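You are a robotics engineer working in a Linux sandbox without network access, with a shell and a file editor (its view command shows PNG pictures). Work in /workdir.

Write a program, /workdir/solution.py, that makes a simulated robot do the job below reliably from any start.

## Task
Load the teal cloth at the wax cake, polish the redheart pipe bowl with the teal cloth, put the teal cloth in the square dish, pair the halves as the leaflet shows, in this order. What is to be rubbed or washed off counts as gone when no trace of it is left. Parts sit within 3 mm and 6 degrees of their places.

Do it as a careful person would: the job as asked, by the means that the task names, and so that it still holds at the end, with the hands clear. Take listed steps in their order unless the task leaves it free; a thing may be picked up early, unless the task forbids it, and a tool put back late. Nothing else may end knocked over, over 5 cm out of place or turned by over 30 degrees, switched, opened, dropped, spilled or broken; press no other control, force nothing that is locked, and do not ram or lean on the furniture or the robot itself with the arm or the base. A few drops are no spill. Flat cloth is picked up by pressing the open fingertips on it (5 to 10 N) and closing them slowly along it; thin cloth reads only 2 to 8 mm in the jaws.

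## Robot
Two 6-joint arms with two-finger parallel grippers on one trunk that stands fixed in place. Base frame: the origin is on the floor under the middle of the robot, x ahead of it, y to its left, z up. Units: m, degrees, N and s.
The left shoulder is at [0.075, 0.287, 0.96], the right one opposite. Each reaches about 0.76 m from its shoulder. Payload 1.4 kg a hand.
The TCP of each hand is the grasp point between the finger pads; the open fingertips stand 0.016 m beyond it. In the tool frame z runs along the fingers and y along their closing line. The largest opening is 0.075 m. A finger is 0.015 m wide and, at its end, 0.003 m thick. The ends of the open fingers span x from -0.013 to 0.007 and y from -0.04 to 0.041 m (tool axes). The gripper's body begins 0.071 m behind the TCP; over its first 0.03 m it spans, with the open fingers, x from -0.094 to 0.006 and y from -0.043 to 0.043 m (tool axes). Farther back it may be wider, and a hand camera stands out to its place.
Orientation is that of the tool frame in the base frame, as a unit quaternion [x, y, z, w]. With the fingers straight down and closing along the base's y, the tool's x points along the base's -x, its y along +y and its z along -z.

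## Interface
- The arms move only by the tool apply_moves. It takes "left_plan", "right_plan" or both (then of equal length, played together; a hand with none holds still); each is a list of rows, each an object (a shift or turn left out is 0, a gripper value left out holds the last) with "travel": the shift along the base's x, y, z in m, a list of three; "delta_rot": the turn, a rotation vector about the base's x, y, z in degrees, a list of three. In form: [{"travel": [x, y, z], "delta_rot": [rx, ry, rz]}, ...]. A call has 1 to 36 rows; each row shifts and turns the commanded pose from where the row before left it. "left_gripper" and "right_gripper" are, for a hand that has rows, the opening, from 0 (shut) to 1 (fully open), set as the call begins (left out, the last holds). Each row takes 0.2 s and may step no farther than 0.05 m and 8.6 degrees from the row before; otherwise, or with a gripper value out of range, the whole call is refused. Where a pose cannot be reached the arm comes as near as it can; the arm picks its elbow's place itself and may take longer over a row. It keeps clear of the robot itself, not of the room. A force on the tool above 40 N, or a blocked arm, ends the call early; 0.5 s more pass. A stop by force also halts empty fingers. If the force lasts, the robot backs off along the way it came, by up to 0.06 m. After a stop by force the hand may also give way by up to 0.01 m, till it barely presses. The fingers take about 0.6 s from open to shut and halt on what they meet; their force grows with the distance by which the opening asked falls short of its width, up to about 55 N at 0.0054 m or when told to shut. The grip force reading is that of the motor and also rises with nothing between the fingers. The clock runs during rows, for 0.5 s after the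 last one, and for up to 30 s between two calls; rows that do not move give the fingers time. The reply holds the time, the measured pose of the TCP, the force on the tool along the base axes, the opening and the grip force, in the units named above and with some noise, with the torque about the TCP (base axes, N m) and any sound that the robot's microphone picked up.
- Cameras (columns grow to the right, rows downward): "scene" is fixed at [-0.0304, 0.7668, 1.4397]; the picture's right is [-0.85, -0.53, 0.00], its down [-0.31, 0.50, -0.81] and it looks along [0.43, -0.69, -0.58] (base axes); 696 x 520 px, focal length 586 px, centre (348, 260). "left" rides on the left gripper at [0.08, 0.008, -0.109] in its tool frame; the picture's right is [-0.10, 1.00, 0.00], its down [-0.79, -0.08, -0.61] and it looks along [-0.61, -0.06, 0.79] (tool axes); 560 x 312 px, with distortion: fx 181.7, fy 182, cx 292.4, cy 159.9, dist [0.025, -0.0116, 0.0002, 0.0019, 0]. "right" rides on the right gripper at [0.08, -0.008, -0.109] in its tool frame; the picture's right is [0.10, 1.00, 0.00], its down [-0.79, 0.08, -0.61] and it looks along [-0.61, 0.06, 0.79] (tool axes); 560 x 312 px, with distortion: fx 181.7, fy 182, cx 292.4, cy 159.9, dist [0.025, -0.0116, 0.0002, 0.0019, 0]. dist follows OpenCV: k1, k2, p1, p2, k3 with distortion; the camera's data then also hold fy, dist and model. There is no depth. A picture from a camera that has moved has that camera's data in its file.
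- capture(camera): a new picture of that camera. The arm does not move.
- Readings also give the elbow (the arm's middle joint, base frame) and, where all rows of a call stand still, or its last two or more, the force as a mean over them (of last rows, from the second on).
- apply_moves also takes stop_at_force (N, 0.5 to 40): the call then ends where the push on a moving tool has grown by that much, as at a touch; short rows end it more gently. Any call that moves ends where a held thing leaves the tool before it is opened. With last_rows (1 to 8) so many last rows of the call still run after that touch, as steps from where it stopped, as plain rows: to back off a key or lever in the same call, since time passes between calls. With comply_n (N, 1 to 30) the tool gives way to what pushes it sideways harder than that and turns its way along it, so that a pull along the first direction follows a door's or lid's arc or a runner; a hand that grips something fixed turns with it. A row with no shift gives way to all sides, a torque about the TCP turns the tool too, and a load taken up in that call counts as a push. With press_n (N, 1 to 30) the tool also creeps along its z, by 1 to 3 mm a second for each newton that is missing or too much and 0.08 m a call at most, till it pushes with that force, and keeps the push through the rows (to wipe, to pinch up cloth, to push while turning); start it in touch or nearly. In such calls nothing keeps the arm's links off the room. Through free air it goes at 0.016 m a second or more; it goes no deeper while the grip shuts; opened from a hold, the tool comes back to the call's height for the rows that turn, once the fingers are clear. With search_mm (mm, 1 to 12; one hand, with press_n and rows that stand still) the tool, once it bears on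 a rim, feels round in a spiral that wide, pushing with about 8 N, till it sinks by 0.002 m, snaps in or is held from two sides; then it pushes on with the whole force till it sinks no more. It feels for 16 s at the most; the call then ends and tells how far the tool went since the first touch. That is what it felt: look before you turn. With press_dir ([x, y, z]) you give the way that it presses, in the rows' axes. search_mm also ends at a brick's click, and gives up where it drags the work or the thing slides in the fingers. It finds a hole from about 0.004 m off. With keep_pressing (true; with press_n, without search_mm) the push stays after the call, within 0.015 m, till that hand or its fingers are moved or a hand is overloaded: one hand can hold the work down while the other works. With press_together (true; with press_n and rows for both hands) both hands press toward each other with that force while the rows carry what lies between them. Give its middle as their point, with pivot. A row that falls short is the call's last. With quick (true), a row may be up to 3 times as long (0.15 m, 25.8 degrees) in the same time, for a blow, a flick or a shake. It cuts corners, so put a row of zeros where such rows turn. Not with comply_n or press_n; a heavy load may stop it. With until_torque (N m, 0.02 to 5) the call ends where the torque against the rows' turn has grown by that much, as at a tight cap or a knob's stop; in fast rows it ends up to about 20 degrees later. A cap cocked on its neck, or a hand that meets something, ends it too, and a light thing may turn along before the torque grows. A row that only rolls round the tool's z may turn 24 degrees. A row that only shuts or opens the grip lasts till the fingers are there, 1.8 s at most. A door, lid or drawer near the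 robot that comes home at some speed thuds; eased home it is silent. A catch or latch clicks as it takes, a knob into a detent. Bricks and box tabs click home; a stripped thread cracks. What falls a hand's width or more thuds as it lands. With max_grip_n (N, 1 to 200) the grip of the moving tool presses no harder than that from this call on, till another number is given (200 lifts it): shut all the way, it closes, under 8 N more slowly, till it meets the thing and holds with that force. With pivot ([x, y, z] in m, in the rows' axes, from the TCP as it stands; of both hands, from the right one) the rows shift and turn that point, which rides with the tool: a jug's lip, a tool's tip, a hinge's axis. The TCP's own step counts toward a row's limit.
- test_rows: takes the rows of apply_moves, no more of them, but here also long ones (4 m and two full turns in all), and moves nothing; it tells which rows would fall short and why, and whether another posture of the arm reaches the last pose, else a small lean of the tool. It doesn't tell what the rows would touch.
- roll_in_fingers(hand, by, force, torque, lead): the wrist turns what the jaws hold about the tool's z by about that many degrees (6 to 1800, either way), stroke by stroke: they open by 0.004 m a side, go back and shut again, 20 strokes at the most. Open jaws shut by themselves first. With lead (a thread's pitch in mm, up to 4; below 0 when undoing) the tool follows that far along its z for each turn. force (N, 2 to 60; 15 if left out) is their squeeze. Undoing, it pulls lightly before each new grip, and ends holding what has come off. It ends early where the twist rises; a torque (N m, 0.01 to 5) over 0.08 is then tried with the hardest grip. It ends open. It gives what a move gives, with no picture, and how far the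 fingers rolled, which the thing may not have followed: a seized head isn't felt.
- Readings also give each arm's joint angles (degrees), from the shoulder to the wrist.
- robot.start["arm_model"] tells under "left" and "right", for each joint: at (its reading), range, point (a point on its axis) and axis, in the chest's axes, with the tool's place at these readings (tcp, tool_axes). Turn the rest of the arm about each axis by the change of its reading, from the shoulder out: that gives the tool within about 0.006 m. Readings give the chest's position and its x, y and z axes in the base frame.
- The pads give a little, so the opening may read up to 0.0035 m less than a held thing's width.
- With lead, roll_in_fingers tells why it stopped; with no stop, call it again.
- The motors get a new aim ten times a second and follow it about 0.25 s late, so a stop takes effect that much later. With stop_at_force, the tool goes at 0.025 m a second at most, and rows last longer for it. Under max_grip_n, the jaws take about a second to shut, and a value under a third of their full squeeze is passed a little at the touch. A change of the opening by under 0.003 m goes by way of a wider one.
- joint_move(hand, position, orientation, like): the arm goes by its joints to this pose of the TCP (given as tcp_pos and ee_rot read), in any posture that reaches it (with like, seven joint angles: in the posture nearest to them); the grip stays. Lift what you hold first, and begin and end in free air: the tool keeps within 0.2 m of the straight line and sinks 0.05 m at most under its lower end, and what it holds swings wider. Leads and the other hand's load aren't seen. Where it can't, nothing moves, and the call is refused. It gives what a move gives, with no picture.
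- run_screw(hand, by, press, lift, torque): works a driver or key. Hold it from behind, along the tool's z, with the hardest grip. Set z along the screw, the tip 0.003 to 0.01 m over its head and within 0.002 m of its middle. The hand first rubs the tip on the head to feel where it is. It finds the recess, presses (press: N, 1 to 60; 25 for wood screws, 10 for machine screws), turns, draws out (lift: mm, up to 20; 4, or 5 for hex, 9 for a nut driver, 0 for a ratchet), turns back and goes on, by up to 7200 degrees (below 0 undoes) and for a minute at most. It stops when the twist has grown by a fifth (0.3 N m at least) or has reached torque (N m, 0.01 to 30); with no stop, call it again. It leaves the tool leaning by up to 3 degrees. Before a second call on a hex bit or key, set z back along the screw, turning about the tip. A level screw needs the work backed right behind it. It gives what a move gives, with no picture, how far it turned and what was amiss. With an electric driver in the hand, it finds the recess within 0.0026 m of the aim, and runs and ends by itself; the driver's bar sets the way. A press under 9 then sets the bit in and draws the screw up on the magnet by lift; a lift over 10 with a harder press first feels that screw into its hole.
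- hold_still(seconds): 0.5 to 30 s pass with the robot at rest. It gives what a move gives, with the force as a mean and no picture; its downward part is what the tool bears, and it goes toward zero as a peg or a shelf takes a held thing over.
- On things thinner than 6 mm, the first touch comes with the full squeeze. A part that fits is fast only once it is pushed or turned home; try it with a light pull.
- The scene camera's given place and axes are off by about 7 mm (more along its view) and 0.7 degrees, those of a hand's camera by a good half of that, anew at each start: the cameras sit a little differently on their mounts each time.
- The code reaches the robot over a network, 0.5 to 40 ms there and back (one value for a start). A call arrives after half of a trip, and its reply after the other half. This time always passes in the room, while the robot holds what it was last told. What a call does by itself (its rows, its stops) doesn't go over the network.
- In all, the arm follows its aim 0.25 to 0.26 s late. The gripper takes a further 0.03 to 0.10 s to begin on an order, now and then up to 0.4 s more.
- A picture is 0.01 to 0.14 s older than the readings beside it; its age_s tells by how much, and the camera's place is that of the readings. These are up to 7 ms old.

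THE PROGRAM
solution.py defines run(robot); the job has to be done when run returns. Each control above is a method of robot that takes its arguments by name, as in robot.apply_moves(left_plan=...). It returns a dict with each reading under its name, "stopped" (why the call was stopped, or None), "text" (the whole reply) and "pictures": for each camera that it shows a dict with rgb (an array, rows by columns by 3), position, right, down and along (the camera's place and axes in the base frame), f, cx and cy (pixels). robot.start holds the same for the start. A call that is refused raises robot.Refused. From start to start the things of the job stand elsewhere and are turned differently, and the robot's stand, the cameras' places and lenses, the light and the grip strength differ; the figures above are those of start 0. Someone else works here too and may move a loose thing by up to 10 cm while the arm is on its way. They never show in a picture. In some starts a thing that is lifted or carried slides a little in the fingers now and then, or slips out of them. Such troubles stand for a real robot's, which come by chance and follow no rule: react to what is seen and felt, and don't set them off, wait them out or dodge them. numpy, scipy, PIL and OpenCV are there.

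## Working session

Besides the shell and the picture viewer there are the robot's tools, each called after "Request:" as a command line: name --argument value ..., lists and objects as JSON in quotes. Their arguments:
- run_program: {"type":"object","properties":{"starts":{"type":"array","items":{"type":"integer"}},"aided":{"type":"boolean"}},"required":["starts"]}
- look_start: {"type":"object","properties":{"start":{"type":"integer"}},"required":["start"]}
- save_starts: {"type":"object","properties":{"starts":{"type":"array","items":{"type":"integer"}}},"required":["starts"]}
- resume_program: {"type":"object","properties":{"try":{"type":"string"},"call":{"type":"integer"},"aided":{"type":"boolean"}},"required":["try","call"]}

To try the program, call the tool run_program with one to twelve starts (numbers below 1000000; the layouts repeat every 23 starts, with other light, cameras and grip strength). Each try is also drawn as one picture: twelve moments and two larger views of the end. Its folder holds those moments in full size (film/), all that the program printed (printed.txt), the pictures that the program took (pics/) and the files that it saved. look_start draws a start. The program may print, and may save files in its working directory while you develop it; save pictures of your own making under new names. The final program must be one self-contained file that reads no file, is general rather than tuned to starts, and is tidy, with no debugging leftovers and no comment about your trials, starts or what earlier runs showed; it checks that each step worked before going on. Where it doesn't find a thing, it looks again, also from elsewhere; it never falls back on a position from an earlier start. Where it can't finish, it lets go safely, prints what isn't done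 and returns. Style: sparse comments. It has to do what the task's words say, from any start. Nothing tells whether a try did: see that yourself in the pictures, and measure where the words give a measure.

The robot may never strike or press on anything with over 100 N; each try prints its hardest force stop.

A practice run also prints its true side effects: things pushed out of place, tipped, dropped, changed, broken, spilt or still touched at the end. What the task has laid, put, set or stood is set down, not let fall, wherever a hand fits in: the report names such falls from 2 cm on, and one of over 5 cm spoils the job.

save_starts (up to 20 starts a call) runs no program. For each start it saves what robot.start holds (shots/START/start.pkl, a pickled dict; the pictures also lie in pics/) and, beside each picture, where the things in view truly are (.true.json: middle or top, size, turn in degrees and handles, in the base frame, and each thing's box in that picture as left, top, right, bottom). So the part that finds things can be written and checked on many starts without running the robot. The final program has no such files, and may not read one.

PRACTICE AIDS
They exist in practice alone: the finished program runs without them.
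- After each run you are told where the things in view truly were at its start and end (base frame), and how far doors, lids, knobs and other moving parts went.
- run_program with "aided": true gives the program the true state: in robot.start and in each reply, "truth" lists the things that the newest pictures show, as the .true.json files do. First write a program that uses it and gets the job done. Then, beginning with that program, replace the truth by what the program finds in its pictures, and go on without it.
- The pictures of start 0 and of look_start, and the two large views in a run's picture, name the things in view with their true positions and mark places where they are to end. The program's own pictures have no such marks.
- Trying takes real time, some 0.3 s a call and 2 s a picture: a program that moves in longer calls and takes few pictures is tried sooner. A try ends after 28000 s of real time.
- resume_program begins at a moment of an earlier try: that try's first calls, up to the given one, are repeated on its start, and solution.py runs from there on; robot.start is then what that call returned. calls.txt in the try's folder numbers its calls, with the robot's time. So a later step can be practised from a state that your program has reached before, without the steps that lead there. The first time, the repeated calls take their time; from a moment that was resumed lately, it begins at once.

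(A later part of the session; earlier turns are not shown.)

View /workdir/v/a.png

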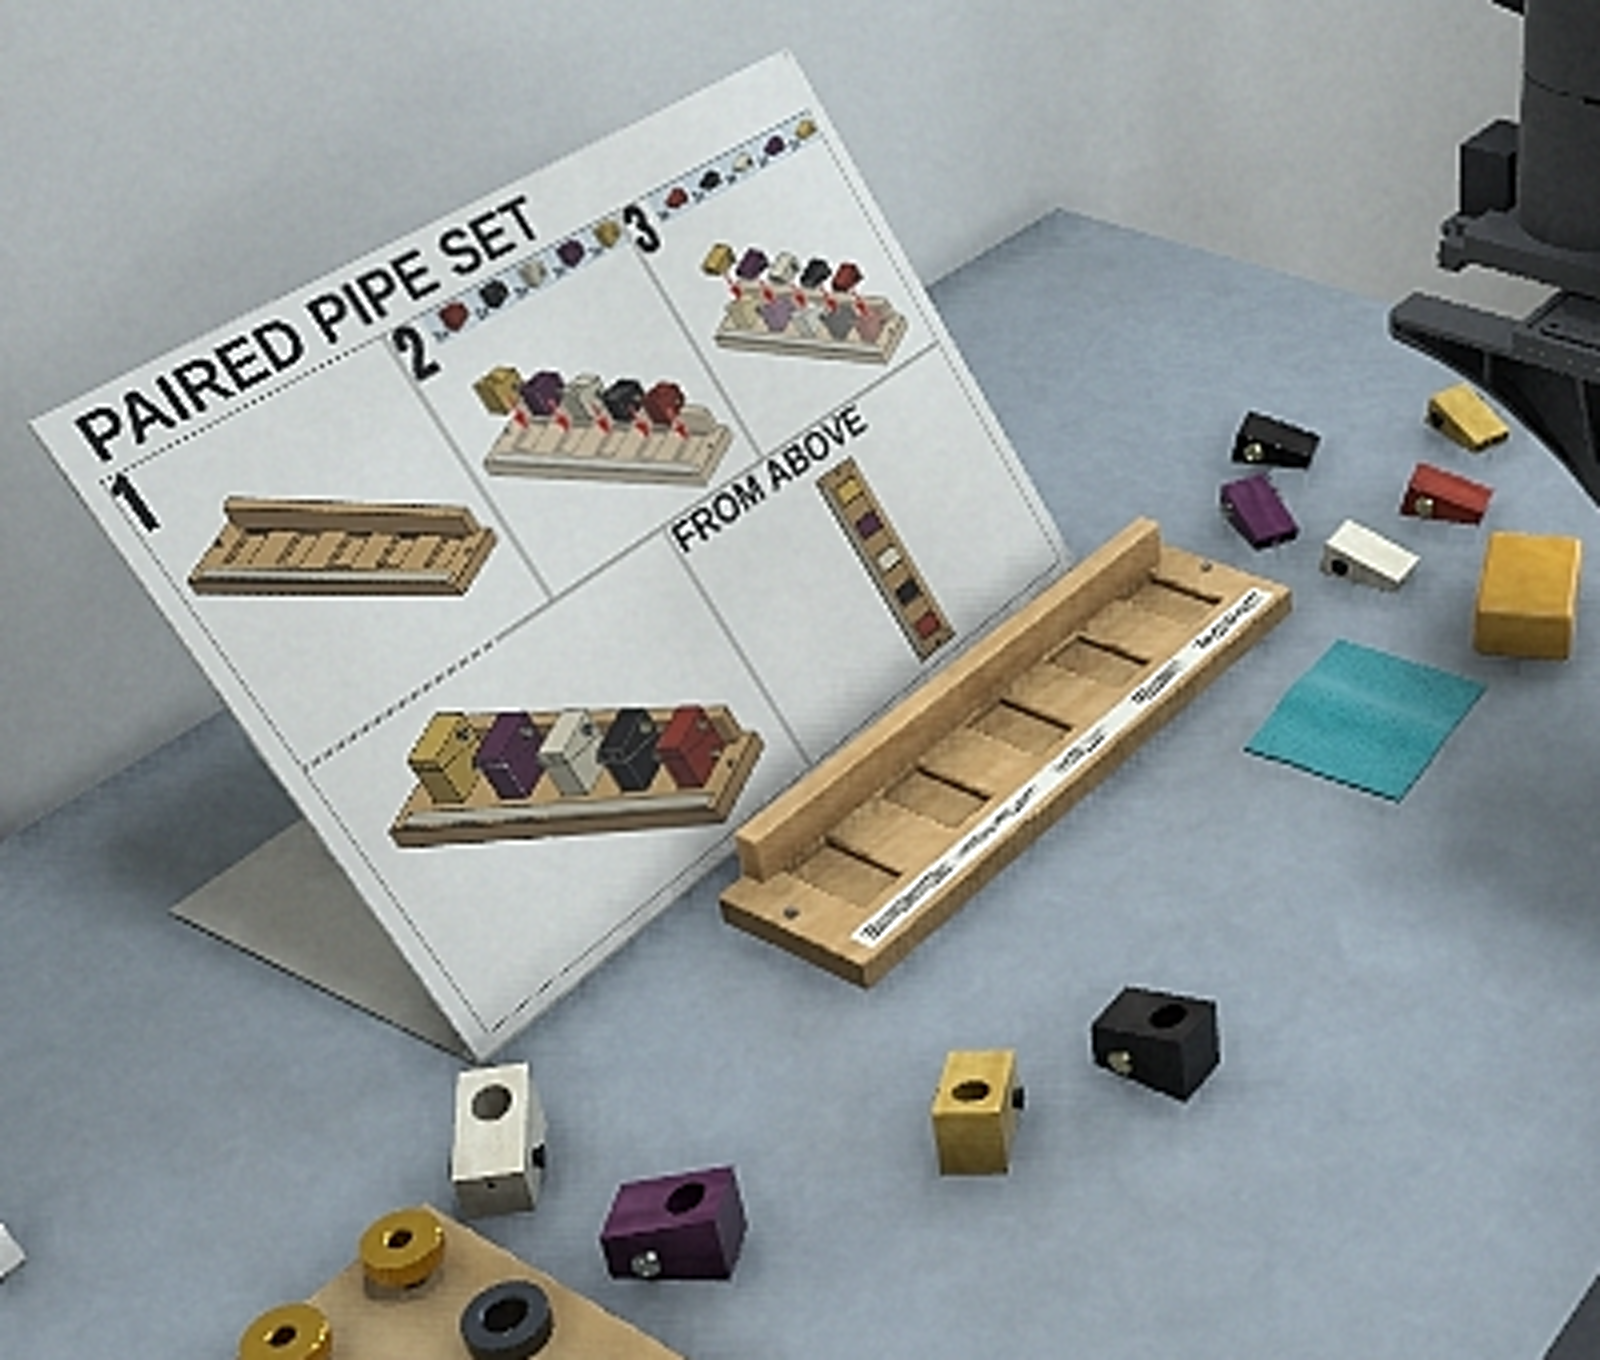

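View /workdir/v/m0.jpg

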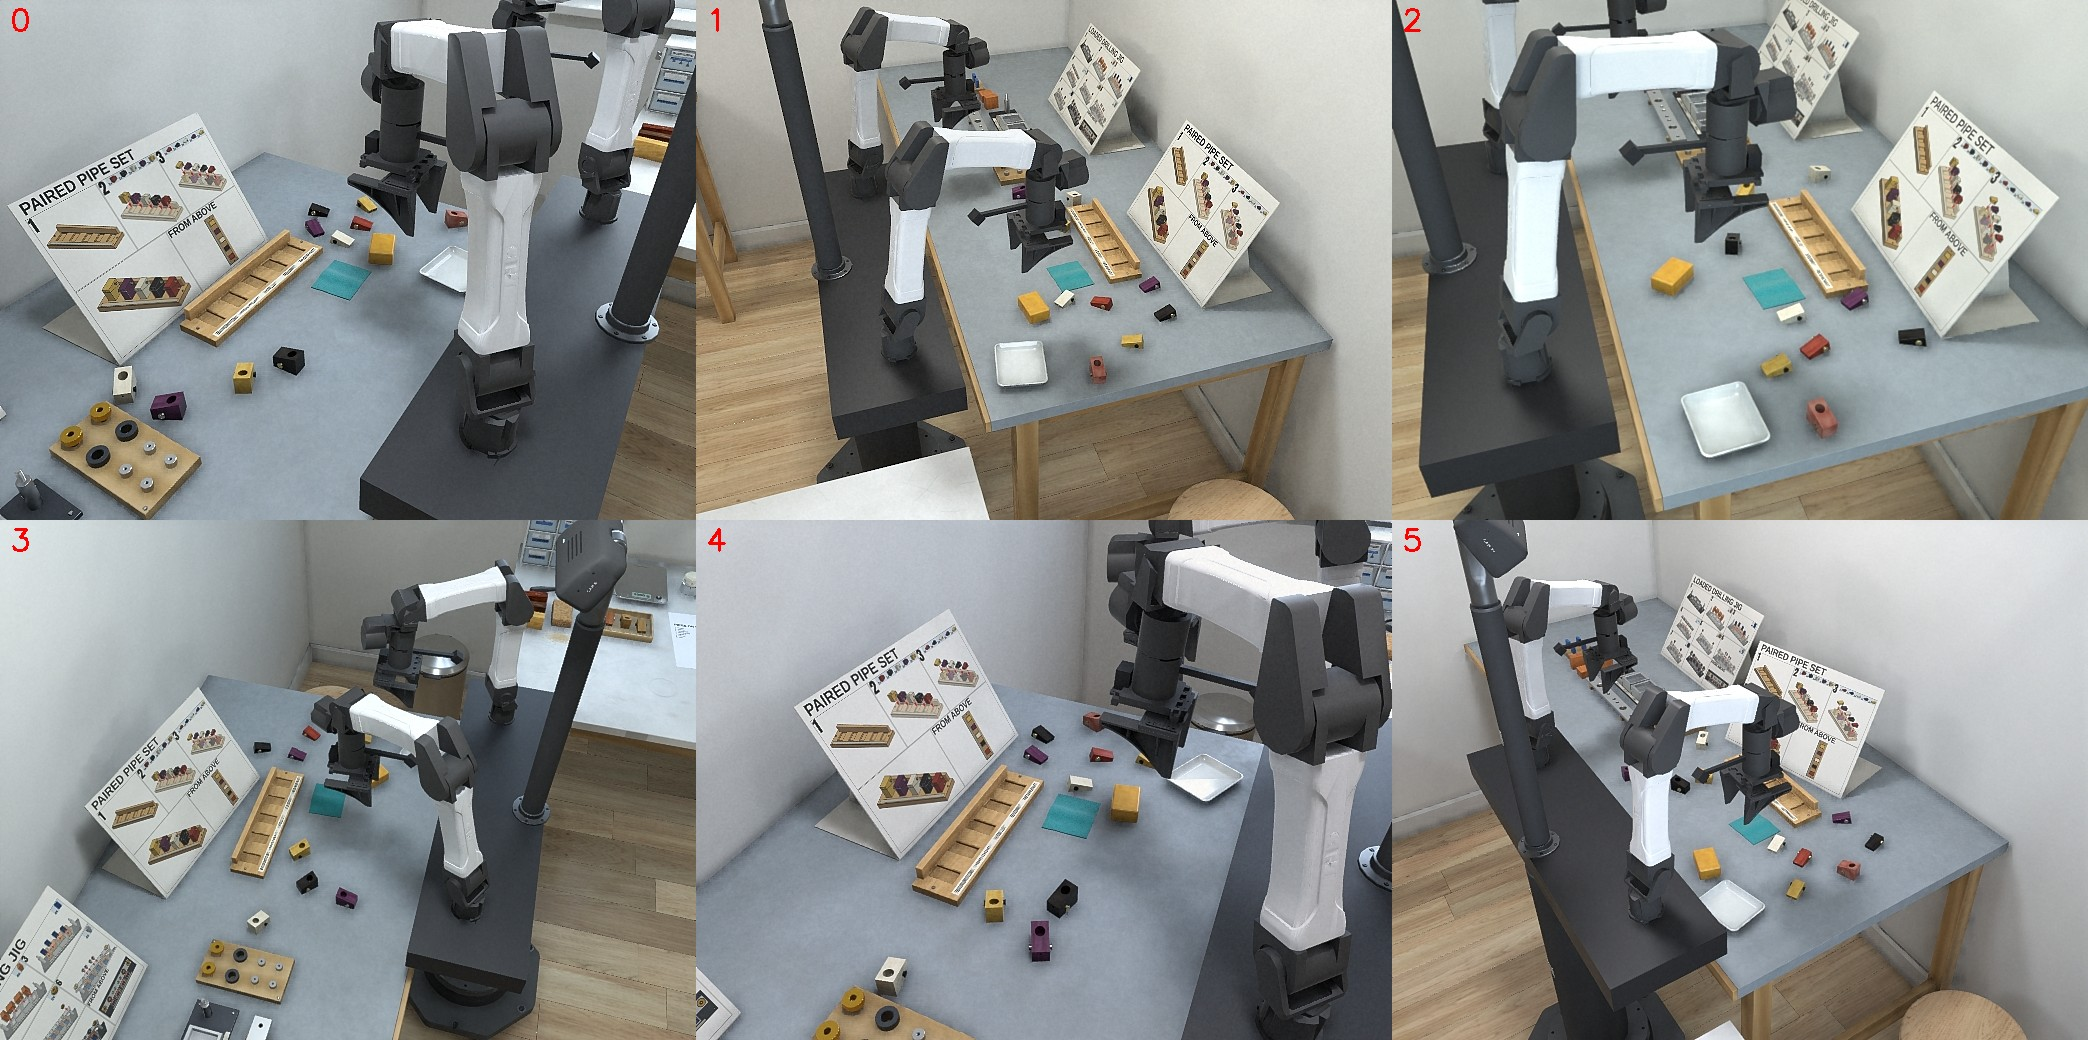

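View /workdir/v/m1.jpg

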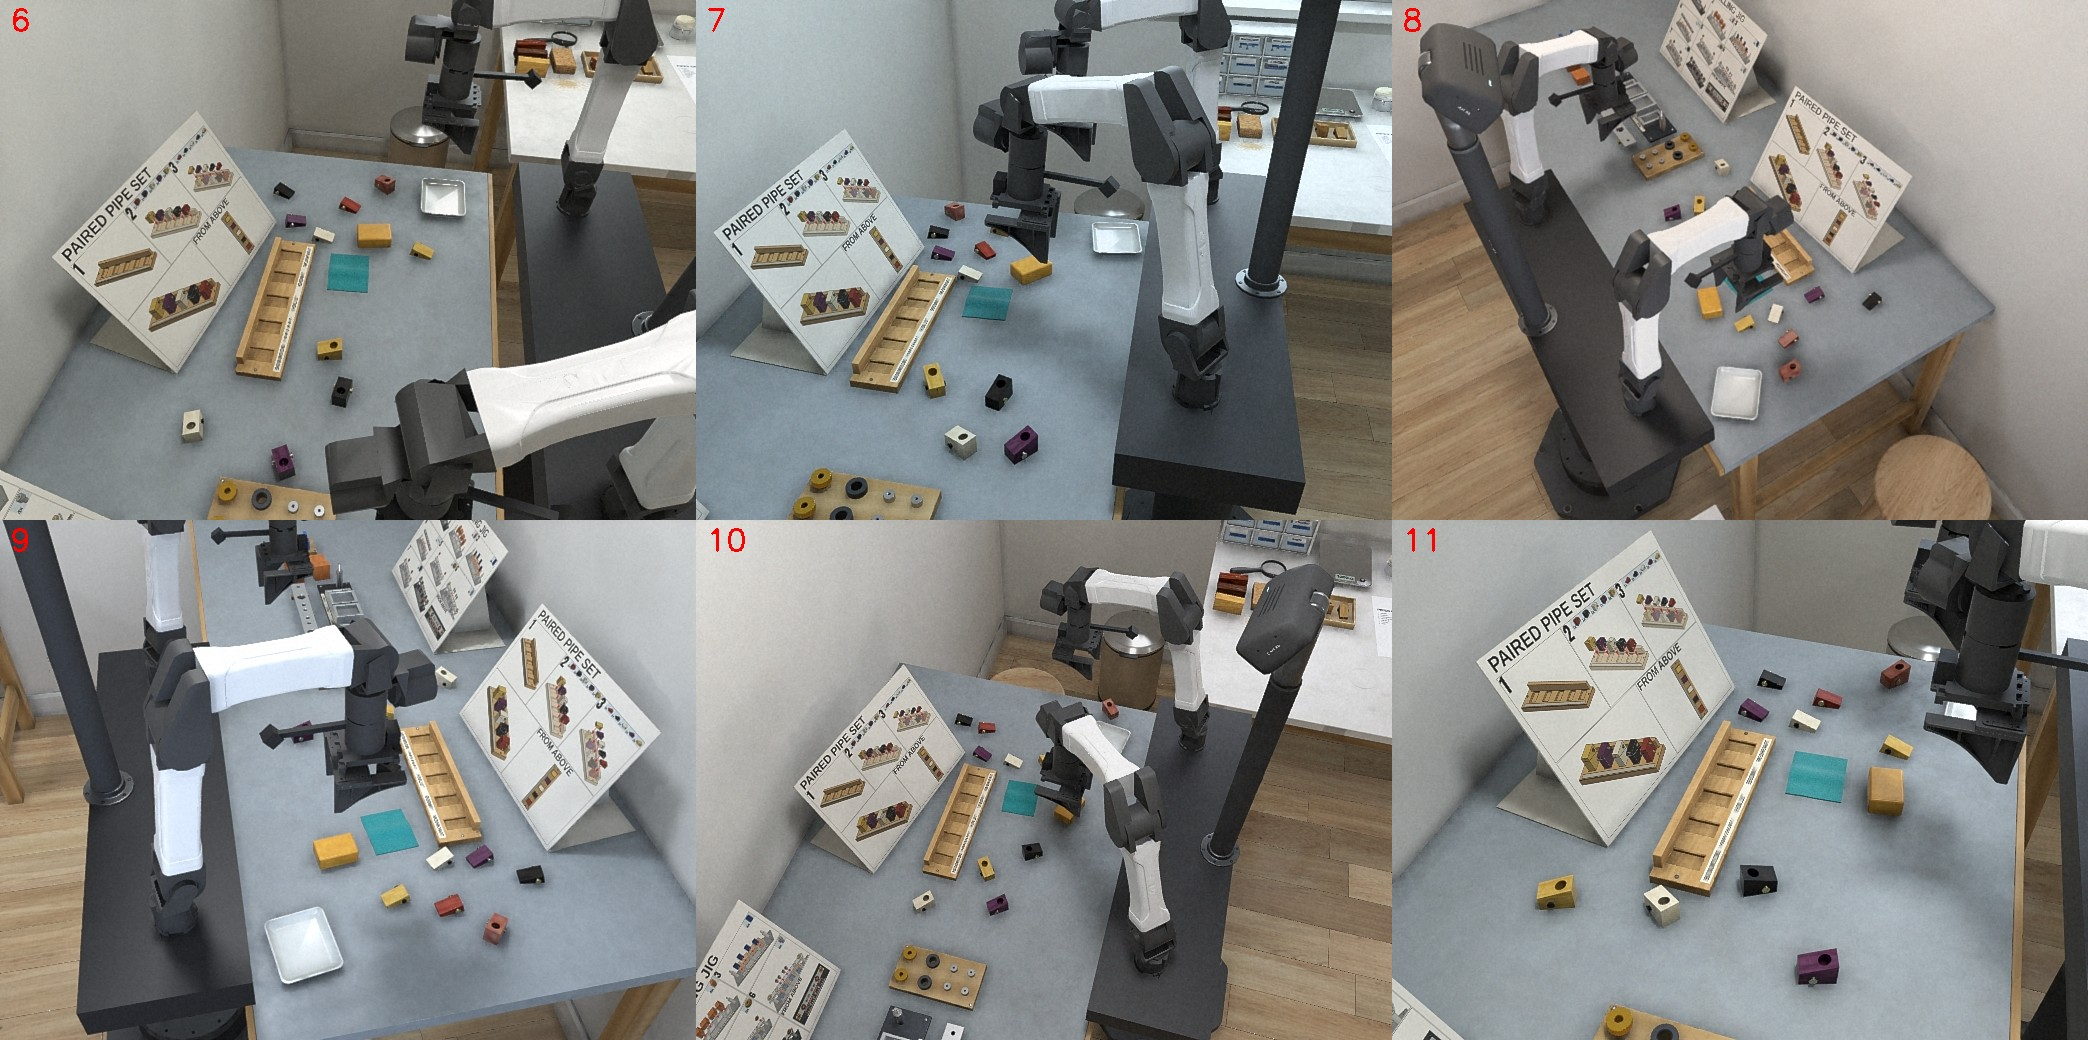

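View /workdir/v/m2.jpg

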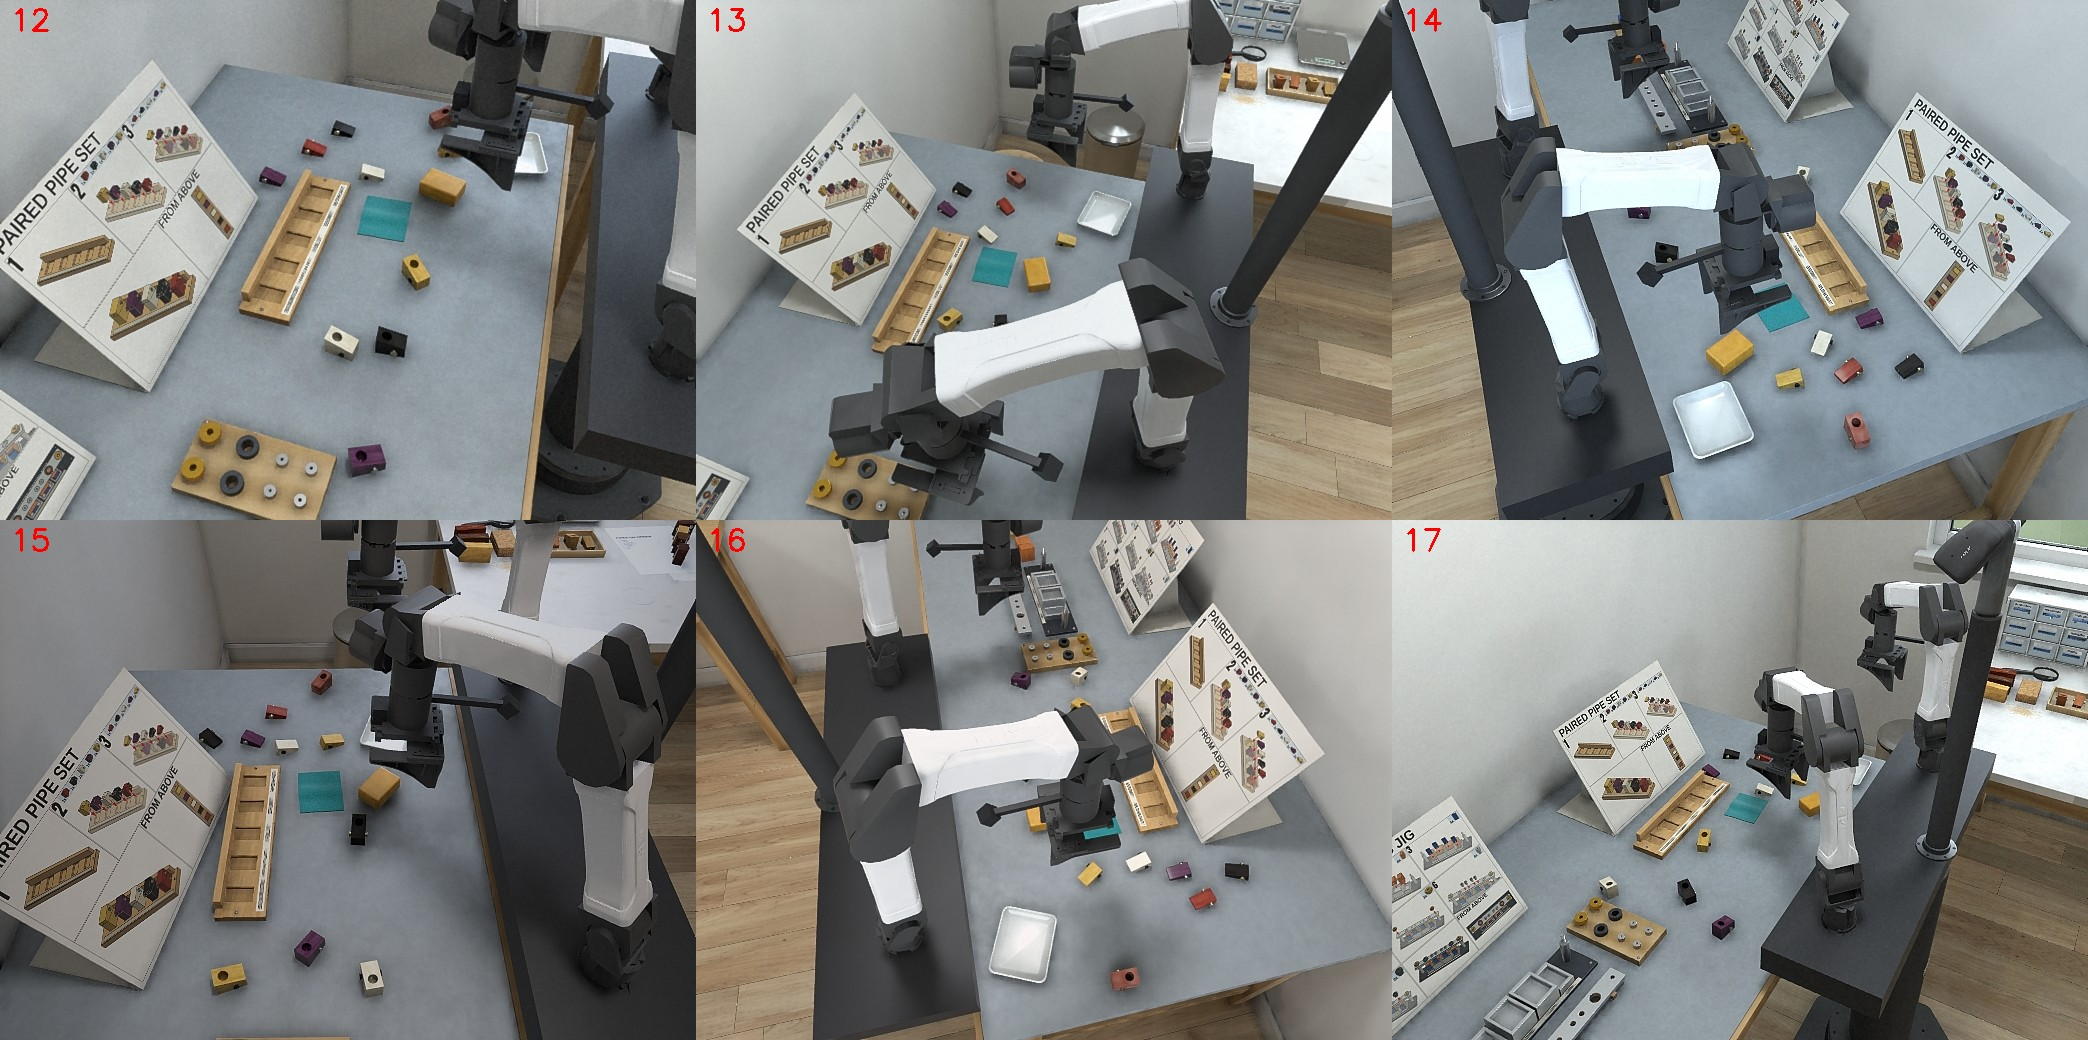

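```bash
cd /workdir; python3 -c "
import json, pickle, numpy as np
names=None
rows=[]
for s in range(23):
    T={}
    for c in ['scene','left','right']:
        for t in json.load(open(f'shots/{s}/pics/000_{c}.true.json'))['things']:
            if 'centre' in t: T[t['name']]=t
    rows.append(T)
    st=pickle.load(open(f'shots/{s}/start.pkl','rb'))
    print(s, np.round(st['pictures']['scene']['position'],2), st['pictures']['scene']['f'], st['left_tcp_pos'], st['right_tcp_pos'], len(T))
names=sorted(set(n for T in rows for n in T))
for n in names:
    P=np.array([T[n]['centre'] for T in rows if n in T])
    print(n,len(P),P.min(0),P.max(0), [T[n].get('yaw') for T in rows if n in T], set(tuple(T[n].get('size',[])) for T in rows if n in T))
"
```

```text
0 [-0.03  0.77  1.44] 585.6 [0.2607, 0.0814, 0.9965] [0.256, -0.4712, 0.9659] 13
1 [ 0.02 -1.33  1.85] 714.3 [0.2894, 0.4128, 0.9674] [0.3298, -0.2152, 0.9686] 14
2 [ 0.12 -1.08  1.59] 714.3 [0.2964, 0.4, 0.9677] [0.328, -0.2197, 1.0076] 13
3 [0.11 1.11 2.19] 714.3 [0.3126, 0.1149, 0.9696] [0.2844, -0.1754, 1.0055] 14
4 [0.16 0.73 1.48] 601.6 [0.2691, 0.0631, 1.0111] [0.3222, -0.2297, 0.992] 13
5 [-0.31 -1.21  1.89] 714.3 [0.2927, 0.4098, 0.9658] [0.3088, -0.2443, 0.9677] 14
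6 [0.41 0.58 1.62] 538.3 [0.301, 0.3864, 0.9675] [0.2991, -0.3041, 1.0063] 14
7 [0.12 1.09 1.6 ] 714.3 [0.316, 0.1184, 0.9688] [0.2894, -0.1665, 1.0185] 14
8 [-0.11 -0.99  2.24] 714.3 [0.2955, 0.4002, 0.965] [0.3082, -0.2505, 1.0015] 13
9 [ 0.17 -0.96  1.79] 714.3 [0.2942, 0.4146, 0.9894] [0.3213, -0.2302, 1.0227] 13
10 [0.13 0.91 2.25] 714.3 [0.2743, 0.0172, 0.9707] [0.3412, -0.3918, 0.9694] 13
11 [0.39 0.72 1.49] 714.3 [0.2725, 0.0376, 0.9708] [0.3339, -0.2096, 0.9687] 14
12 [0.34 0.82 1.53] 619.5 [0.3128, 0.1126, 0.9698] [0.3068, -0.1296, 1.0064] 13
13 [0.18 0.57 1.64] 488.9 [0.2857, 0.4183, 0.9685] [0.3209, -0.2328, 0.9683] 14
14 [ 0.08 -0.94  1.78] 714.3 [0.3073, 0.3726, 0.9676] [0.2797, -0.3152, 0.9962] 14
15 [0.39 0.59 1.58] 550.0 [0.274, 0.026, 0.9715] [0.3071, -0.2859, 1.0165] 14
16 [ 0.24 -0.58  1.66] 492.1 [0.2978, 0.3941, 0.9652] [0.3184, -0.2352, 0.9686] 14
17 [-0.23  1.23  1.92] 714.3 [0.2636, 0.0659, 0.9702] [0.2299, -0.4952, 0.9665] 13
18 [ 0.07 -0.69  1.41] 527.7 [0.2739, 0.4486, 0.99] [0.2926, -0.159, 0.9991] 13
19 [ 0.09 -0.82  2.03] 714.3 [0.3089, 0.1233, 0.9695] [0.2551, -0.4666, 0.967] 14
20 [0.21 0.97 1.57] 714.3 [0.2757, -0.0026, 0.9718] [0.353, -0.3169, 0.9694] 13
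21 [ 0.11 -1.05  1.54] 714.3 [0.2793, 0.4288, 0.9662] [0.338, -0.2067, 0.9688] 14
22 [0.17 0.55 1.61] 491.0 [0.2889, 0.4194, 0.965] [0.2274, -0.5006, 0.9657] 13
boxwood pipe bowl 23 [0.421 0.054 0.757] [0.773 0.311 0.757] [-57.0, -52.0, -131.0, 43.0, -63.0, -42.0, 12.0, 122.0, -124.0, -11.0, 129.0, 22.0, 136.0, -110.0, -178.0, -161.0, 117.0, 111.0, -38.0, -72.0, -59.0, 171.0, -174.0] {(0.045, 0.034, 0.035)}
boxwood pipe stem 23 [ 0.316 -0.331  0.745] [ 0.559 -0.131  0.745] [-21.0, -27.0, 6.0, 8.0, -8.0, 28.0, -12.0, -15.0, -7.0, 11.0, 40.0, -9.0, 19.0, 7.0, -12.0, 21.0, 30.0, 13.0, -3.0, -6.0, 2.0, 6.0, -7.0] {(0.045, 0.034, 0.022)}
ebony pipe bowl 23 [0.296 0.005 0.757] [0.532 0.316 0.757] [2.0, 35.0, 66.0, 46.0, 73.0, -63.0, -96.0, 74.0, 17.0, -43.0, -146.0, -151.0, -175.0, -71.0, -23.0, 85.0, 41.0, 147.0, -83.0, 164.0, 5.0, -143.0, -117.0] {(0.045, 0.034, 0.035)}
ebony pipe stem 23 [ 0.586 -0.371  0.745] [ 0.724 -0.127  0.745] [20.0, 9.0, -25.0, 26.0, -19.0, 15.0, -21.0, 11.0, 10.0, -7.0, 4.0, 0.0, 3.0, -12.0, 10.0, -38.0, -24.0, 25.0, -18.0, 10.0, 5.0, 1.0, 8.0] {(0.045, 0.034, 0.022)}
holly pipe bowl 23 [0.367 0.169 0.757] [0.77  0.424 0.757] [133.0, 96.0, 11.0, -114.0, -75.0, -135.0, -70.0, -34.0, 84.0, -48.0, 42.0, -38.0, 173.0, -25.0, -128.0, -80.0, 44.0, -27.0, -88.0, 179.0, -18.0, -169.0, -31.0] {(0.045, 0.034, 0.035)}
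holly pipe stem 23 [ 0.445 -0.264  0.745] [ 0.576 -0.05   0.745] [5.0, 30.0, -2.0, 0.0, 28.0, 25.0, -5.0, -6.0, 39.0, 19.0, -7.0, -6.0, 11.0, -23.0, 45.0, 17.0, 9.0, 14.0, 20.0, -7.0, -26.0, 30.0, 16.0] {(0.045, 0.034, 0.022)}
purpleheart pipe bowl 23 [0.272 0.194 0.757] [0.548 0.502 0.757] [29.0, 170.0, -26.0, 176.0, 116.0, -7.0, -60.0, 49.0, 161.0, -172.0, 36.0, 19.0, -149.0, 139.0, -26.0, -124.0, 142.0, -100.0, -166.0, 163.0, 128.0, 99.0, 48.0] {(0.045, 0.034, 0.035)}
purpleheart pipe stem 23 [ 0.578 -0.276  0.745] [0.737 0.016 0.745] [-29.0, 10.0, 16.0, -4.0, -14.0, -36.0, 15.0, 1.0, -6.0, 18.0, -17.0, -14.0, -2.0, -20.0, -4.0, -19.0, -1.0, -10.0, -3.0, -5.0, -1.0, 1.0, -2.0] {(0.045, 0.034, 0.022)}
redheart pipe bowl 23 [ 0.293 -0.452  0.757] [ 0.619 -0.182  0.757] [-136.0, -100.0, -81.0, 61.0, -25.0, 111.0, -40.0, -37.0, 175.0, 48.0, 136.0, 49.0, 37.0, 156.0, -93.0, 53.0, 177.0, -63.0, 86.0, 169.0, 59.0, -172.0, -71.0] {(0.045, 0.034, 0.035)}
redheart pipe stem 23 [ 0.451 -0.346  0.745] [ 0.689 -0.088  0.745] [17.0, -43.0, 18.0, -21.0, 25.0, 23.0, -17.0, -39.0, 5.0, 6.0, 21.0, 4.0, 1.0, -35.0, 15.0, -1.0, 9.0, 10.0, -8.0, -10.0, -9.0, 24.0, -16.0] {(0.045, 0.034, 0.022)}
small drill bush 17 [0.425 0.339 0.758] [0.515 0.489 0.758] [-90.0, -90.0, -90.0, -90.0, -90.0, -90.0, -90.0, -90.0, -90.0, -90.0, -90.0, -90.0, -90.0, -90.0, -90.0, -90.0, -90.0] {(0.016, 0.016, 0.022)}
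square dish 18 [ 0.234 -0.407  0.748] [ 0.345 -0.134  0.748] [-99.0, -101.0, -108.0, -116.0, -76.0, -88.0, 100.0, -99.0, -92.0, 104.0, -99.0, -89.0, -108.0, -114.0, 93.0, -99.0, -93.0, -92.0] {(0.125, 0.105, 0.016)}
teal cloth 23 [ 0.455 -0.148  0.742] [0.505 0.052 0.742] [None, None, None, None, None, None, None, None, None, None, None, None, None, None, None, None, None, None, None, None, None, None, None] {()}
wax cake 23 [ 0.282 -0.251  0.755] [ 0.464 -0.013  0.755] [23.0, -173.0, 134.0, -39.0, 14.0, 162.0, -80.0, 136.0, -19.0, -85.0, -18.0, 9.0, 75.0, 26.0, 111.0, -39.0, 91.0, -29.0, -70.0, 35.0, -127.0, -32.0, -123.0] {(0.05, 0.075, 0.03)}
```

```bash
cd /workdir; cat > truth.py <<'E'
import json, pickle, numpy as np
def load(s):
    T={}
    for c in ['scene','left','right']:
        for t in json.load(open(f'shots/{s}/pics/000_{c}.true.json'))['things']:
            if 'centre' in t: T[t['name']]=t
            elif t['name'] not in T: T[t['name']]=dict(t,centre=t['top'])
    return T, pickle.load(open(f'shots/{s}/start.pkl','rb'))
E
python3 -c "
from truth import *
W=['boxwood','purpleheart','holly','ebony','redheart']
for s in range(23):
    T,st=load(s)
    out=[]
    for n in [w+' pipe bowl' for w in W]+[w+' pipe stem' for w in W]+['teal cloth','wax cake']:
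        p=np.array(T[n]['centre'][:2]); 
        dl=np.linalg.norm(p-[.06,.3]); dr=np.linalg.norm(p-[.06,-.3])
        out.append('%s%2d'%('L' if dl<dr else 'R',round(100*min(dl,dr))))
    c=np.array(T['teal cloth']['own_corners']); d=c[2]-c[1]
    print('%2d'%s,' '.join(out[:5]),'|',' '.join(out[5:10]),'|',' '.join(out[10:]), T['teal cloth']['centre'][:2], round(np.degrees(np.arctan2(d[1],d[0]))), T.get('small drill bush',{}).get('centre'), T['boxwood pipe bowl']['centre'][:2])
"
python3 -c "
import cv2, numpy as np
ims=[cv2.imread(f'shots/{min(22,18+i)}/pics/000_scene.png') for i in range(6)]
cv2.imwrite('v/m3.jpg',cv2.resize(np.vstack([np.hstack(ims[:3]),np.hstack(ims[3:])]),None,fx=.75,fy=.75,interpolation=cv2.INTER_AREA),[1,90])
"
```

```text
 0 L39 L46 L55 L35 R28 | R49 R57 R50 R58 R47 | L49 R41 [0.455, 0.002] 4 None [0.445, 0.311]
 1 L51 L43 L57 L44 R40 | R50 R63 R43 R61 R50 | R51 R35 [0.505, -0.048] 3 [0.475, 0.481, 0.758] [0.548, 0.155]
 2 L50 L40 L69 L48 R42 | R38 R59 R46 R63 R46 | R49 R38 [0.505, -0.098] 3 [0.515, 0.389, 0.758] [0.553, 0.222]
 3 L43 L27 L46 L37 R51 | R37 R55 R42 R64 R51 | L49 R36 [0.455, 0.002] 4 [0.465, 0.489, 0.758] [0.476, 0.182]
 4 L43 L33 L50 L36 R47 | R31 R54 R44 R55 R41 | R47 R37 [0.455, -0.048] 4 None [0.481, 0.207]
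 5 L42 L24 L48 L36 R49 | R35 R60 R42 R60 R43 | R44 R26 [0.455, -0.098] 4 [0.425, 0.389, 0.758] [0.452, 0.14]
 6 L51 L49 L65 L45 R42 | R30 R59 R52 R64 R48 | R47 R41 [0.505, -0.148] 3 [0.475, 0.339, 0.758] [0.51, 0.054]
 7 L42 L25 L35 L31 R56 | R43 R56 R51 R57 R47 | L49 R38 [0.455, 0.002] 4 [0.425, 0.489, 0.758] [0.481, 0.249]
 8 L43 L35 L55 L40 R35 | R34 R52 R41 R63 R39 | R44 R34 [0.455, -0.098] 4 [0.465, 0.389, 0.758] [0.474, 0.185]
 9 L47 L29 L64 L50 R52 | R37 R55 R48 R62 R46 | R44 R33 [0.455, -0.098] 4 [0.465, 0.431, 0.758] [0.525, 0.236]
10 L45 L37 L53 L40 R27 | R37 R54 R46 R62 R55 | R44 R34 [0.455, -0.098] 4 None [0.474, 0.133]
11 L72 L37 L58 L50 R38 | R35 R59 R50 R58 R47 | R49 R40 [0.505, -0.098] 3 [0.475, 0.389, 0.758] [0.773, 0.238]
12 L38 L41 L44 L37 R41 | R39 L73 R56 R61 R66 | L51 R44 [0.505, 0.052] 3 None [0.421, 0.173]
13 L47 L35 L48 L38 R43 | R29 R58 R47 R56 R43 | R47 R39 [0.455, -0.048] 4 [0.425, 0.481, 0.758] [0.494, 0.119]
14 L40 L24 L60 L34 R43 | R35 R54 R43 R56 R45 | R42 R28 [0.455, -0.148] 4 [0.425, 0.339, 0.758] [0.456, 0.221]
15 L52 L41 L31 L44 R41 | R38 R55 R48 R63 R50 | R44 R35 [0.455, -0.098] 4 [0.425, 0.389, 0.758] [0.582, 0.274]
16 L45 L32 L47 L37 R38 | R36 R53 R46 R64 R55 | R44 R36 [0.455, -0.098] 4 [0.425, 0.431, 0.758] [0.502, 0.207]
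17 L45 L24 L53 L36 R50 | R33 R58 R42 R55 R46 | R47 R29 [0.455, -0.048] 4 None [0.476, 0.131]
18 L45 L22 L54 L35 R31 | R38 R62 R42 R62 R50 | R47 R36 [0.455, -0.048] 4 [0.465, 0.439, 0.758] [0.505, 0.219]
19 L48 L37 L71 L38 R50 | R39 R59 R52 R55 R48 | L49 R41 [0.455, 0.002] 4 [0.425, 0.489, 0.758] [0.544, 0.305]
20 L53 L34 L51 L35 R53 | R39 R59 R48 R67 R42 | R47 R30 [0.505, -0.148] 3 None [0.536, 0.059]
21 L52 L32 L46 L43 R49 | R41 R62 R49 R64 R53 | R51 R35 [0.505, -0.048] 3 [0.475, 0.481, 0.758] [0.582, 0.269]
22 L67 L27 L59 L47 R37 | R37 R57 R46 R53 R46 | R47 R32 [0.455, -0.048] 4 [0.465, 0.439, 0.758] [0.724, 0.236]
```

View /workdir/v/m3.jpg

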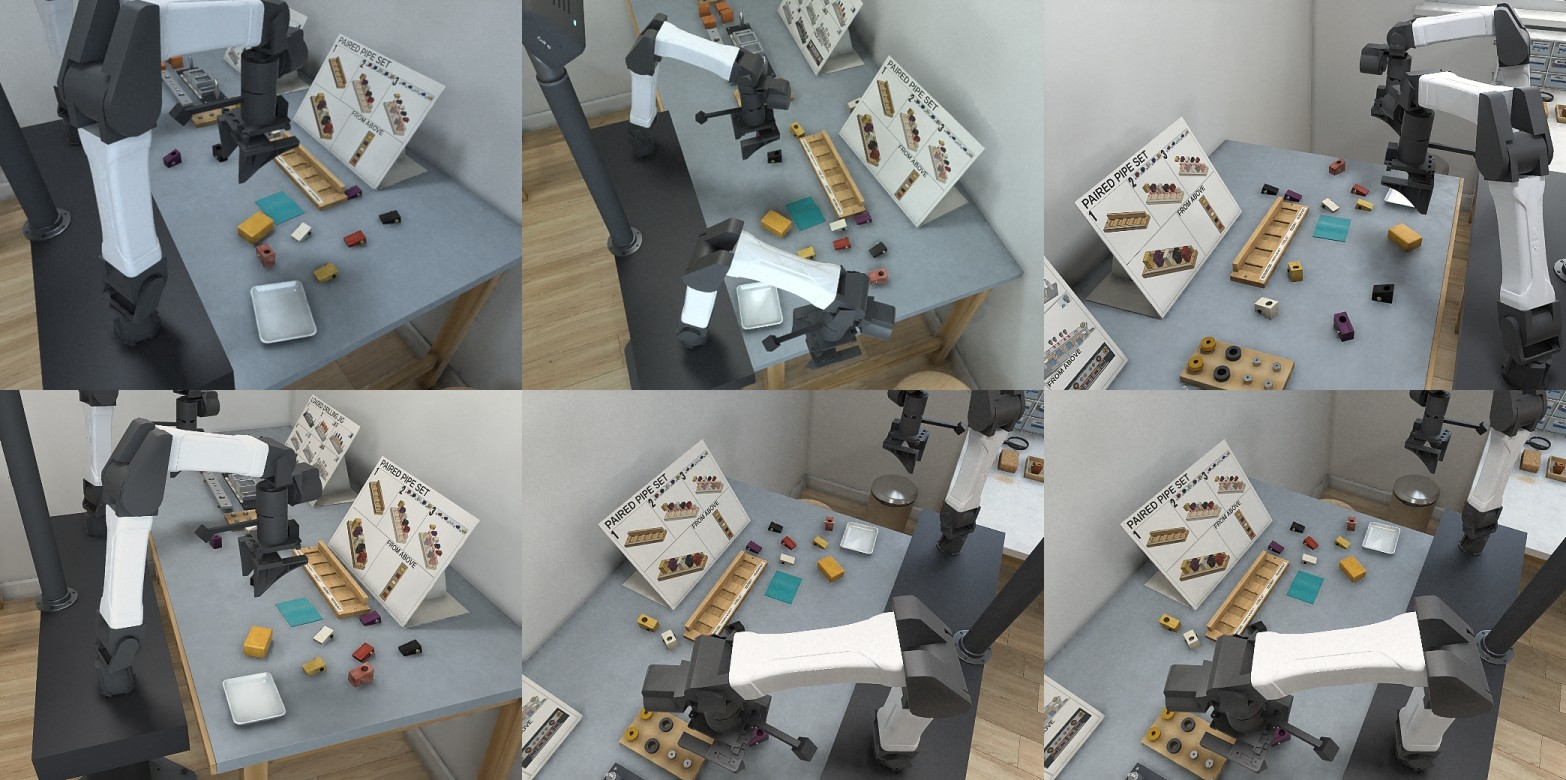

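```bash
cd /workdir; python3 -c "
from truth import *
from scipy.spatial.transform import Rotation as Ro
np.set_printoptions(precision=4,suppress=True,linewidth=150)
for s in [0,1,5,13]:
  T,st=load(s)
  print(st['chest position'],st['chest axes'])
  for h in ['left','right']:
    m=st['arm_model'][h]
    P=np.array(m['point']);A=np.array(m['axis']);q=np.array(m['at']); tcp=np.array(m['tcp']); R=np.array(m['tool_axes']).T
    tgt=np.array([0,0,0,90,90,90,0.])
    for i in range(6,-1,-1):
        if i==2: continue
        r=Ro.from_rotvec(A[i]/np.linalg.norm(A[i])*np.radians(tgt[i]-q[i])).as_matrix()
        for j in range(i+1,7): P[j]=P[i]+r@(P[j]-P[i]); A[j]=r@A[j]
        tcp=P[i]+r@(tcp-P[i]); R=r@R
    if s==0: print(h,P,A,tcp,R,sep='\n')
    else: print(h,tcp,P[4])
    p=st['pictures'][h]; Rt=Ro.from_quat(st[h+'_ee_rot']).as_matrix()
    print('cam',Rt.T@(p['position']-st[h+'_tcp_pos']),Rt.T@p['right'],Rt.T@p['down'],Rt.T@p['along'],p['f'],p['fy'],p['cx'],p['cy'],p['dist'])
"
```

```text
[0.0001, 0.0, 0.9601] [[1.0, -0.0004, 0.0], [0.0004, 1.0, 0.0], [0.0, 0.0, 1.0]]
left
[[ 0.06    0.3    -0.0409]
 [ 0.08    0.3    -0.    ]
 [ 0.08    0.3    -0.    ]
 [ 0.08    0.2999  0.264 ]
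 [ 0.325   0.3     0.324 ]
 [ 0.3645  0.3     0.25  ]
 [ 0.325   0.3     0.2147]]
[[ 0.      0.     -1.    ]
 [ 0.      1.      0.    ]
 [ 0.      0.      0.    ]
 [ 0.      1.     -0.    ]
 [ 0.      1.     -0.    ]
 [ 1.     -0.      0.0001]
 [-0.      0.0001  1.    ]]
[0.281  0.3    0.0837]
[[-1.      0.      0.    ]
 [ 0.0001  1.     -0.0001]
 [-0.     -0.0001 -1.    ]]
cam [ 0.0803  0.0087 -0.1093] [-0.096   0.9954  0.0013] [-0.7866 -0.075  -0.6128] [-0.61   -0.0599  0.7902] 181.7 182.0 292.4 159.9 [ 0.025  -0.0116  0.0002  0.0019  0.    ]
right
[[ 0.06   -0.3    -0.0409]
 [ 0.08   -0.2999 -0.    ]
 [ 0.08   -0.2999 -0.    ]
 [ 0.0799 -0.3     0.264 ]
 [ 0.3249 -0.3     0.3241]
 [ 0.3644 -0.3     0.25  ]
 [ 0.325  -0.3     0.2147]]
[[ 0.      0.      1.    ]
 [-0.      1.      0.    ]
 [ 0.      0.      0.    ]
 [-0.      1.     -0.    ]
 [-0.      1.     -0.    ]
 [-1.      0.0001 -0.    ]
 [-0.0001  0.     -1.    ]]
[ 0.281  -0.3     0.0837]
[[-1.      0.0001 -0.0001]
 [ 0.0001  1.      0.    ]
 [ 0.0001 -0.0001 -1.    ]]
cam [ 0.0792 -0.0078 -0.1088] [0.0989 0.9951 0.001 ] [-0.7874  0.0789 -0.6113] [-0.6083  0.0597  0.7913] 181.7 182.0 292.4 159.9 [ 0.025  -0.0116  0.0002  0.0019  0.    ]
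[-0.0002, -0.0001, 0.9601] [[1.0, -0.0004, 0.0], [0.0004, 1.0, 0.0], [0.0, 0.0, 1.0]]
left [0.281  0.3    0.0837] [0.325 0.3   0.324]
cam [ 0.0807  0.0082 -0.1095] [-0.0967  0.9952 -0.0008] [-0.787  -0.077  -0.6121] [-0.6094 -0.0586  0.7907] 181.7 182.0 292.4 159.9 [ 0.025  -0.0116  0.0002  0.0019  0.    ]
right [ 0.281  -0.3     0.0837] [ 0.325  -0.2999  0.3241]
cam [ 0.0799 -0.0072 -0.109 ] [0.0974 0.9952 0.001 ] [-0.7861  0.0775 -0.6132] [-0.6105  0.0588  0.79  ] 181.7 182.0 292.4 159.9 [ 0.025  -0.0116  0.0002  0.0019  0.    ]
[-0.0002, 0.0, 0.96] [[1.0, -0.0004, 0.0], [0.0004, 1.0, 0.0], [0.0, 0.0, 1.0]]
left [0.281  0.3    0.0837] [0.325 0.3   0.324]
cam [ 0.0803  0.007  -0.1093] [-0.0985  0.9952 -0.0016] [-0.7867 -0.0789 -0.6123] [-0.6094 -0.0591  0.7907] 181.7 182.0 292.4 159.9 [ 0.025  -0.0116  0.0002  0.0019  0.    ]
right [ 0.281  -0.3     0.0837] [ 0.325 -0.3    0.324]
cam [ 0.0807 -0.0085 -0.1092] [ 0.0964  0.9953 -0.0015] [-0.7882  0.0754 -0.6109] [-0.6078  0.06    0.7918] 181.7 182.0 292.4 159.9 [ 0.025  -0.0116  0.0002  0.0019  0.    ]
[0.0, -0.0, 0.9601] [[1.0, -0.0004, 0.0], [0.0004, 1.0, 0.0], [0.0, 0.0, 1.0]]
left [0.281  0.3001 0.0837] [0.325  0.2999 0.324 ]
cam [ 0.0811  0.0083 -0.1094] [-0.0973  0.9953 -0.002 ] [-0.7863 -0.0781 -0.613 ] [-0.6103 -0.058   0.7901] 181.7 182.0 292.4 159.9 [ 0.025  -0.0116  0.0002  0.0019  0.    ]
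right [ 0.281  -0.3     0.0837] [ 0.325 -0.3    0.324]
cam [ 0.08   -0.0065 -0.1087] [ 0.096   0.9954 -0.0001] [-0.7863  0.0759 -0.6132] [-0.6104  0.0589  0.7899] 181.7 182.0 292.4 159.9 [ 0.025  -0.0116  0.0002  0.0019  0.    ]
```

```bash
cd /workdir
cat > solution.py <<'E'
import os, sys, time, pickle
import numpy as np
from scipy.spatial.transform import Rotation as Ro

def tool(az, tilt):
    return (Ro.from_euler('z', az, degrees=True) * Ro.from_euler('y', -tilt, degrees=True)).as_matrix() @ np.diag([-1., 1, -1])

def run(robot):
    print(os.getcwd(), os.listdir('.'), os.path.exists('/workdir/truth.py'), [m for m in dir(robot) if m[0] != '_'])
    st = robot.start
    cmd = {h: (np.array(st[h + '_tcp_pos']), Ro.from_quat(st[h + '_ee_rot']).as_matrix()) for h in ('left', 'right')}
    def go(h, p, R, **kw):
        p = np.array(p, float)
        p0, R0 = cmd[h]
        rv = Ro.from_matrix(R @ R0.T).as_rotvec(degrees=True)
        n = int(max(1, np.ceil(np.linalg.norm(p - p0) / .03), np.ceil(np.linalg.norm(rv) / 7)))
        rows = [{'travel': list((p - p0) / n), 'delta_rot': list(rv / n)}] * n + [{}] * 2
        t = time.time()
        r = robot.apply_moves(**{h + '_plan': rows}, **kw)
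        cmd[h] = (p, R)
        Rm = Ro.from_quat(r[h + '_ee_rot']).as_matrix()
        print(h, p, 'err', np.round((r[h + '_tcp_pos'] - p) * 1000, 1), np.round(Ro.from_matrix(Rm @ R.T).as_rotvec(degrees=True), 1), r[h + '_contact_force'], r[h + '_joint angles'], r['stopped'], list(r.get('pictures', {})), r['t'], round(time.time() - t, 2))
        return r
    def cap(h):
        t = time.time()
        r = robot.capture(camera=h)
        print('cap', round(time.time() - t, 2), list(r.keys()))
    r = go('left', [.40, .12, .95], tool(-20, 10))
    print(r['text'])
    cap('left')
    for p, az, ti in [([.56, .2, .82], 0, 15), ([.56, .1, .82], 0, 15), ([.57, .02, .82], -15, 25), ([.55, .2, .90], 0, 40), ([.64, .2, .86], 0, 40), ([.64, .1, .90], -10, 45), ([.66, .1, .96], -10, 50),
                      ([.44, .3, .9], 0, 0), ([.445, .311, .80], -57, 0), ([.445, .311, .80], 33, 0), ([.44, .3, .84], 0, 0), ([.50, .418, .80], 0, 0), ([.40, .418, .82], 0, 20), ([.3, .35, .96], 0, 0)]:
        r = go('left', p, tool(az, ti))
        if 'left' not in r.get('pictures', {}): cap('left')
    for p, az, ti in [([.343, -.306, .9], 0, 0), ([.343, -.306, .80], 0, 0), ([.343, -.306, .80], 44, 0), ([.343, -.306, .80], -46, 0), ([.343, -.306, .80], -90, 0), ([.343, -.306, .80], 0, 0), ([.343, -.306, .80], 90, 0), ([.45, -.2, .86], 10, 0), ([.52, -.185, .80], 17, 10), ([.54, -.11, .80], 5, 15), ([.45, 0, .82], 20, 0)]:
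        r = go('right', p, tool(az, ti))
        if 'right' not in r.get('pictures', {}): cap('right')
    cap('scene')
    print(robot.test_rows(right_plan=[{'travel': [.3, 0, 0]}]))
E
```

```text
(no output)
```

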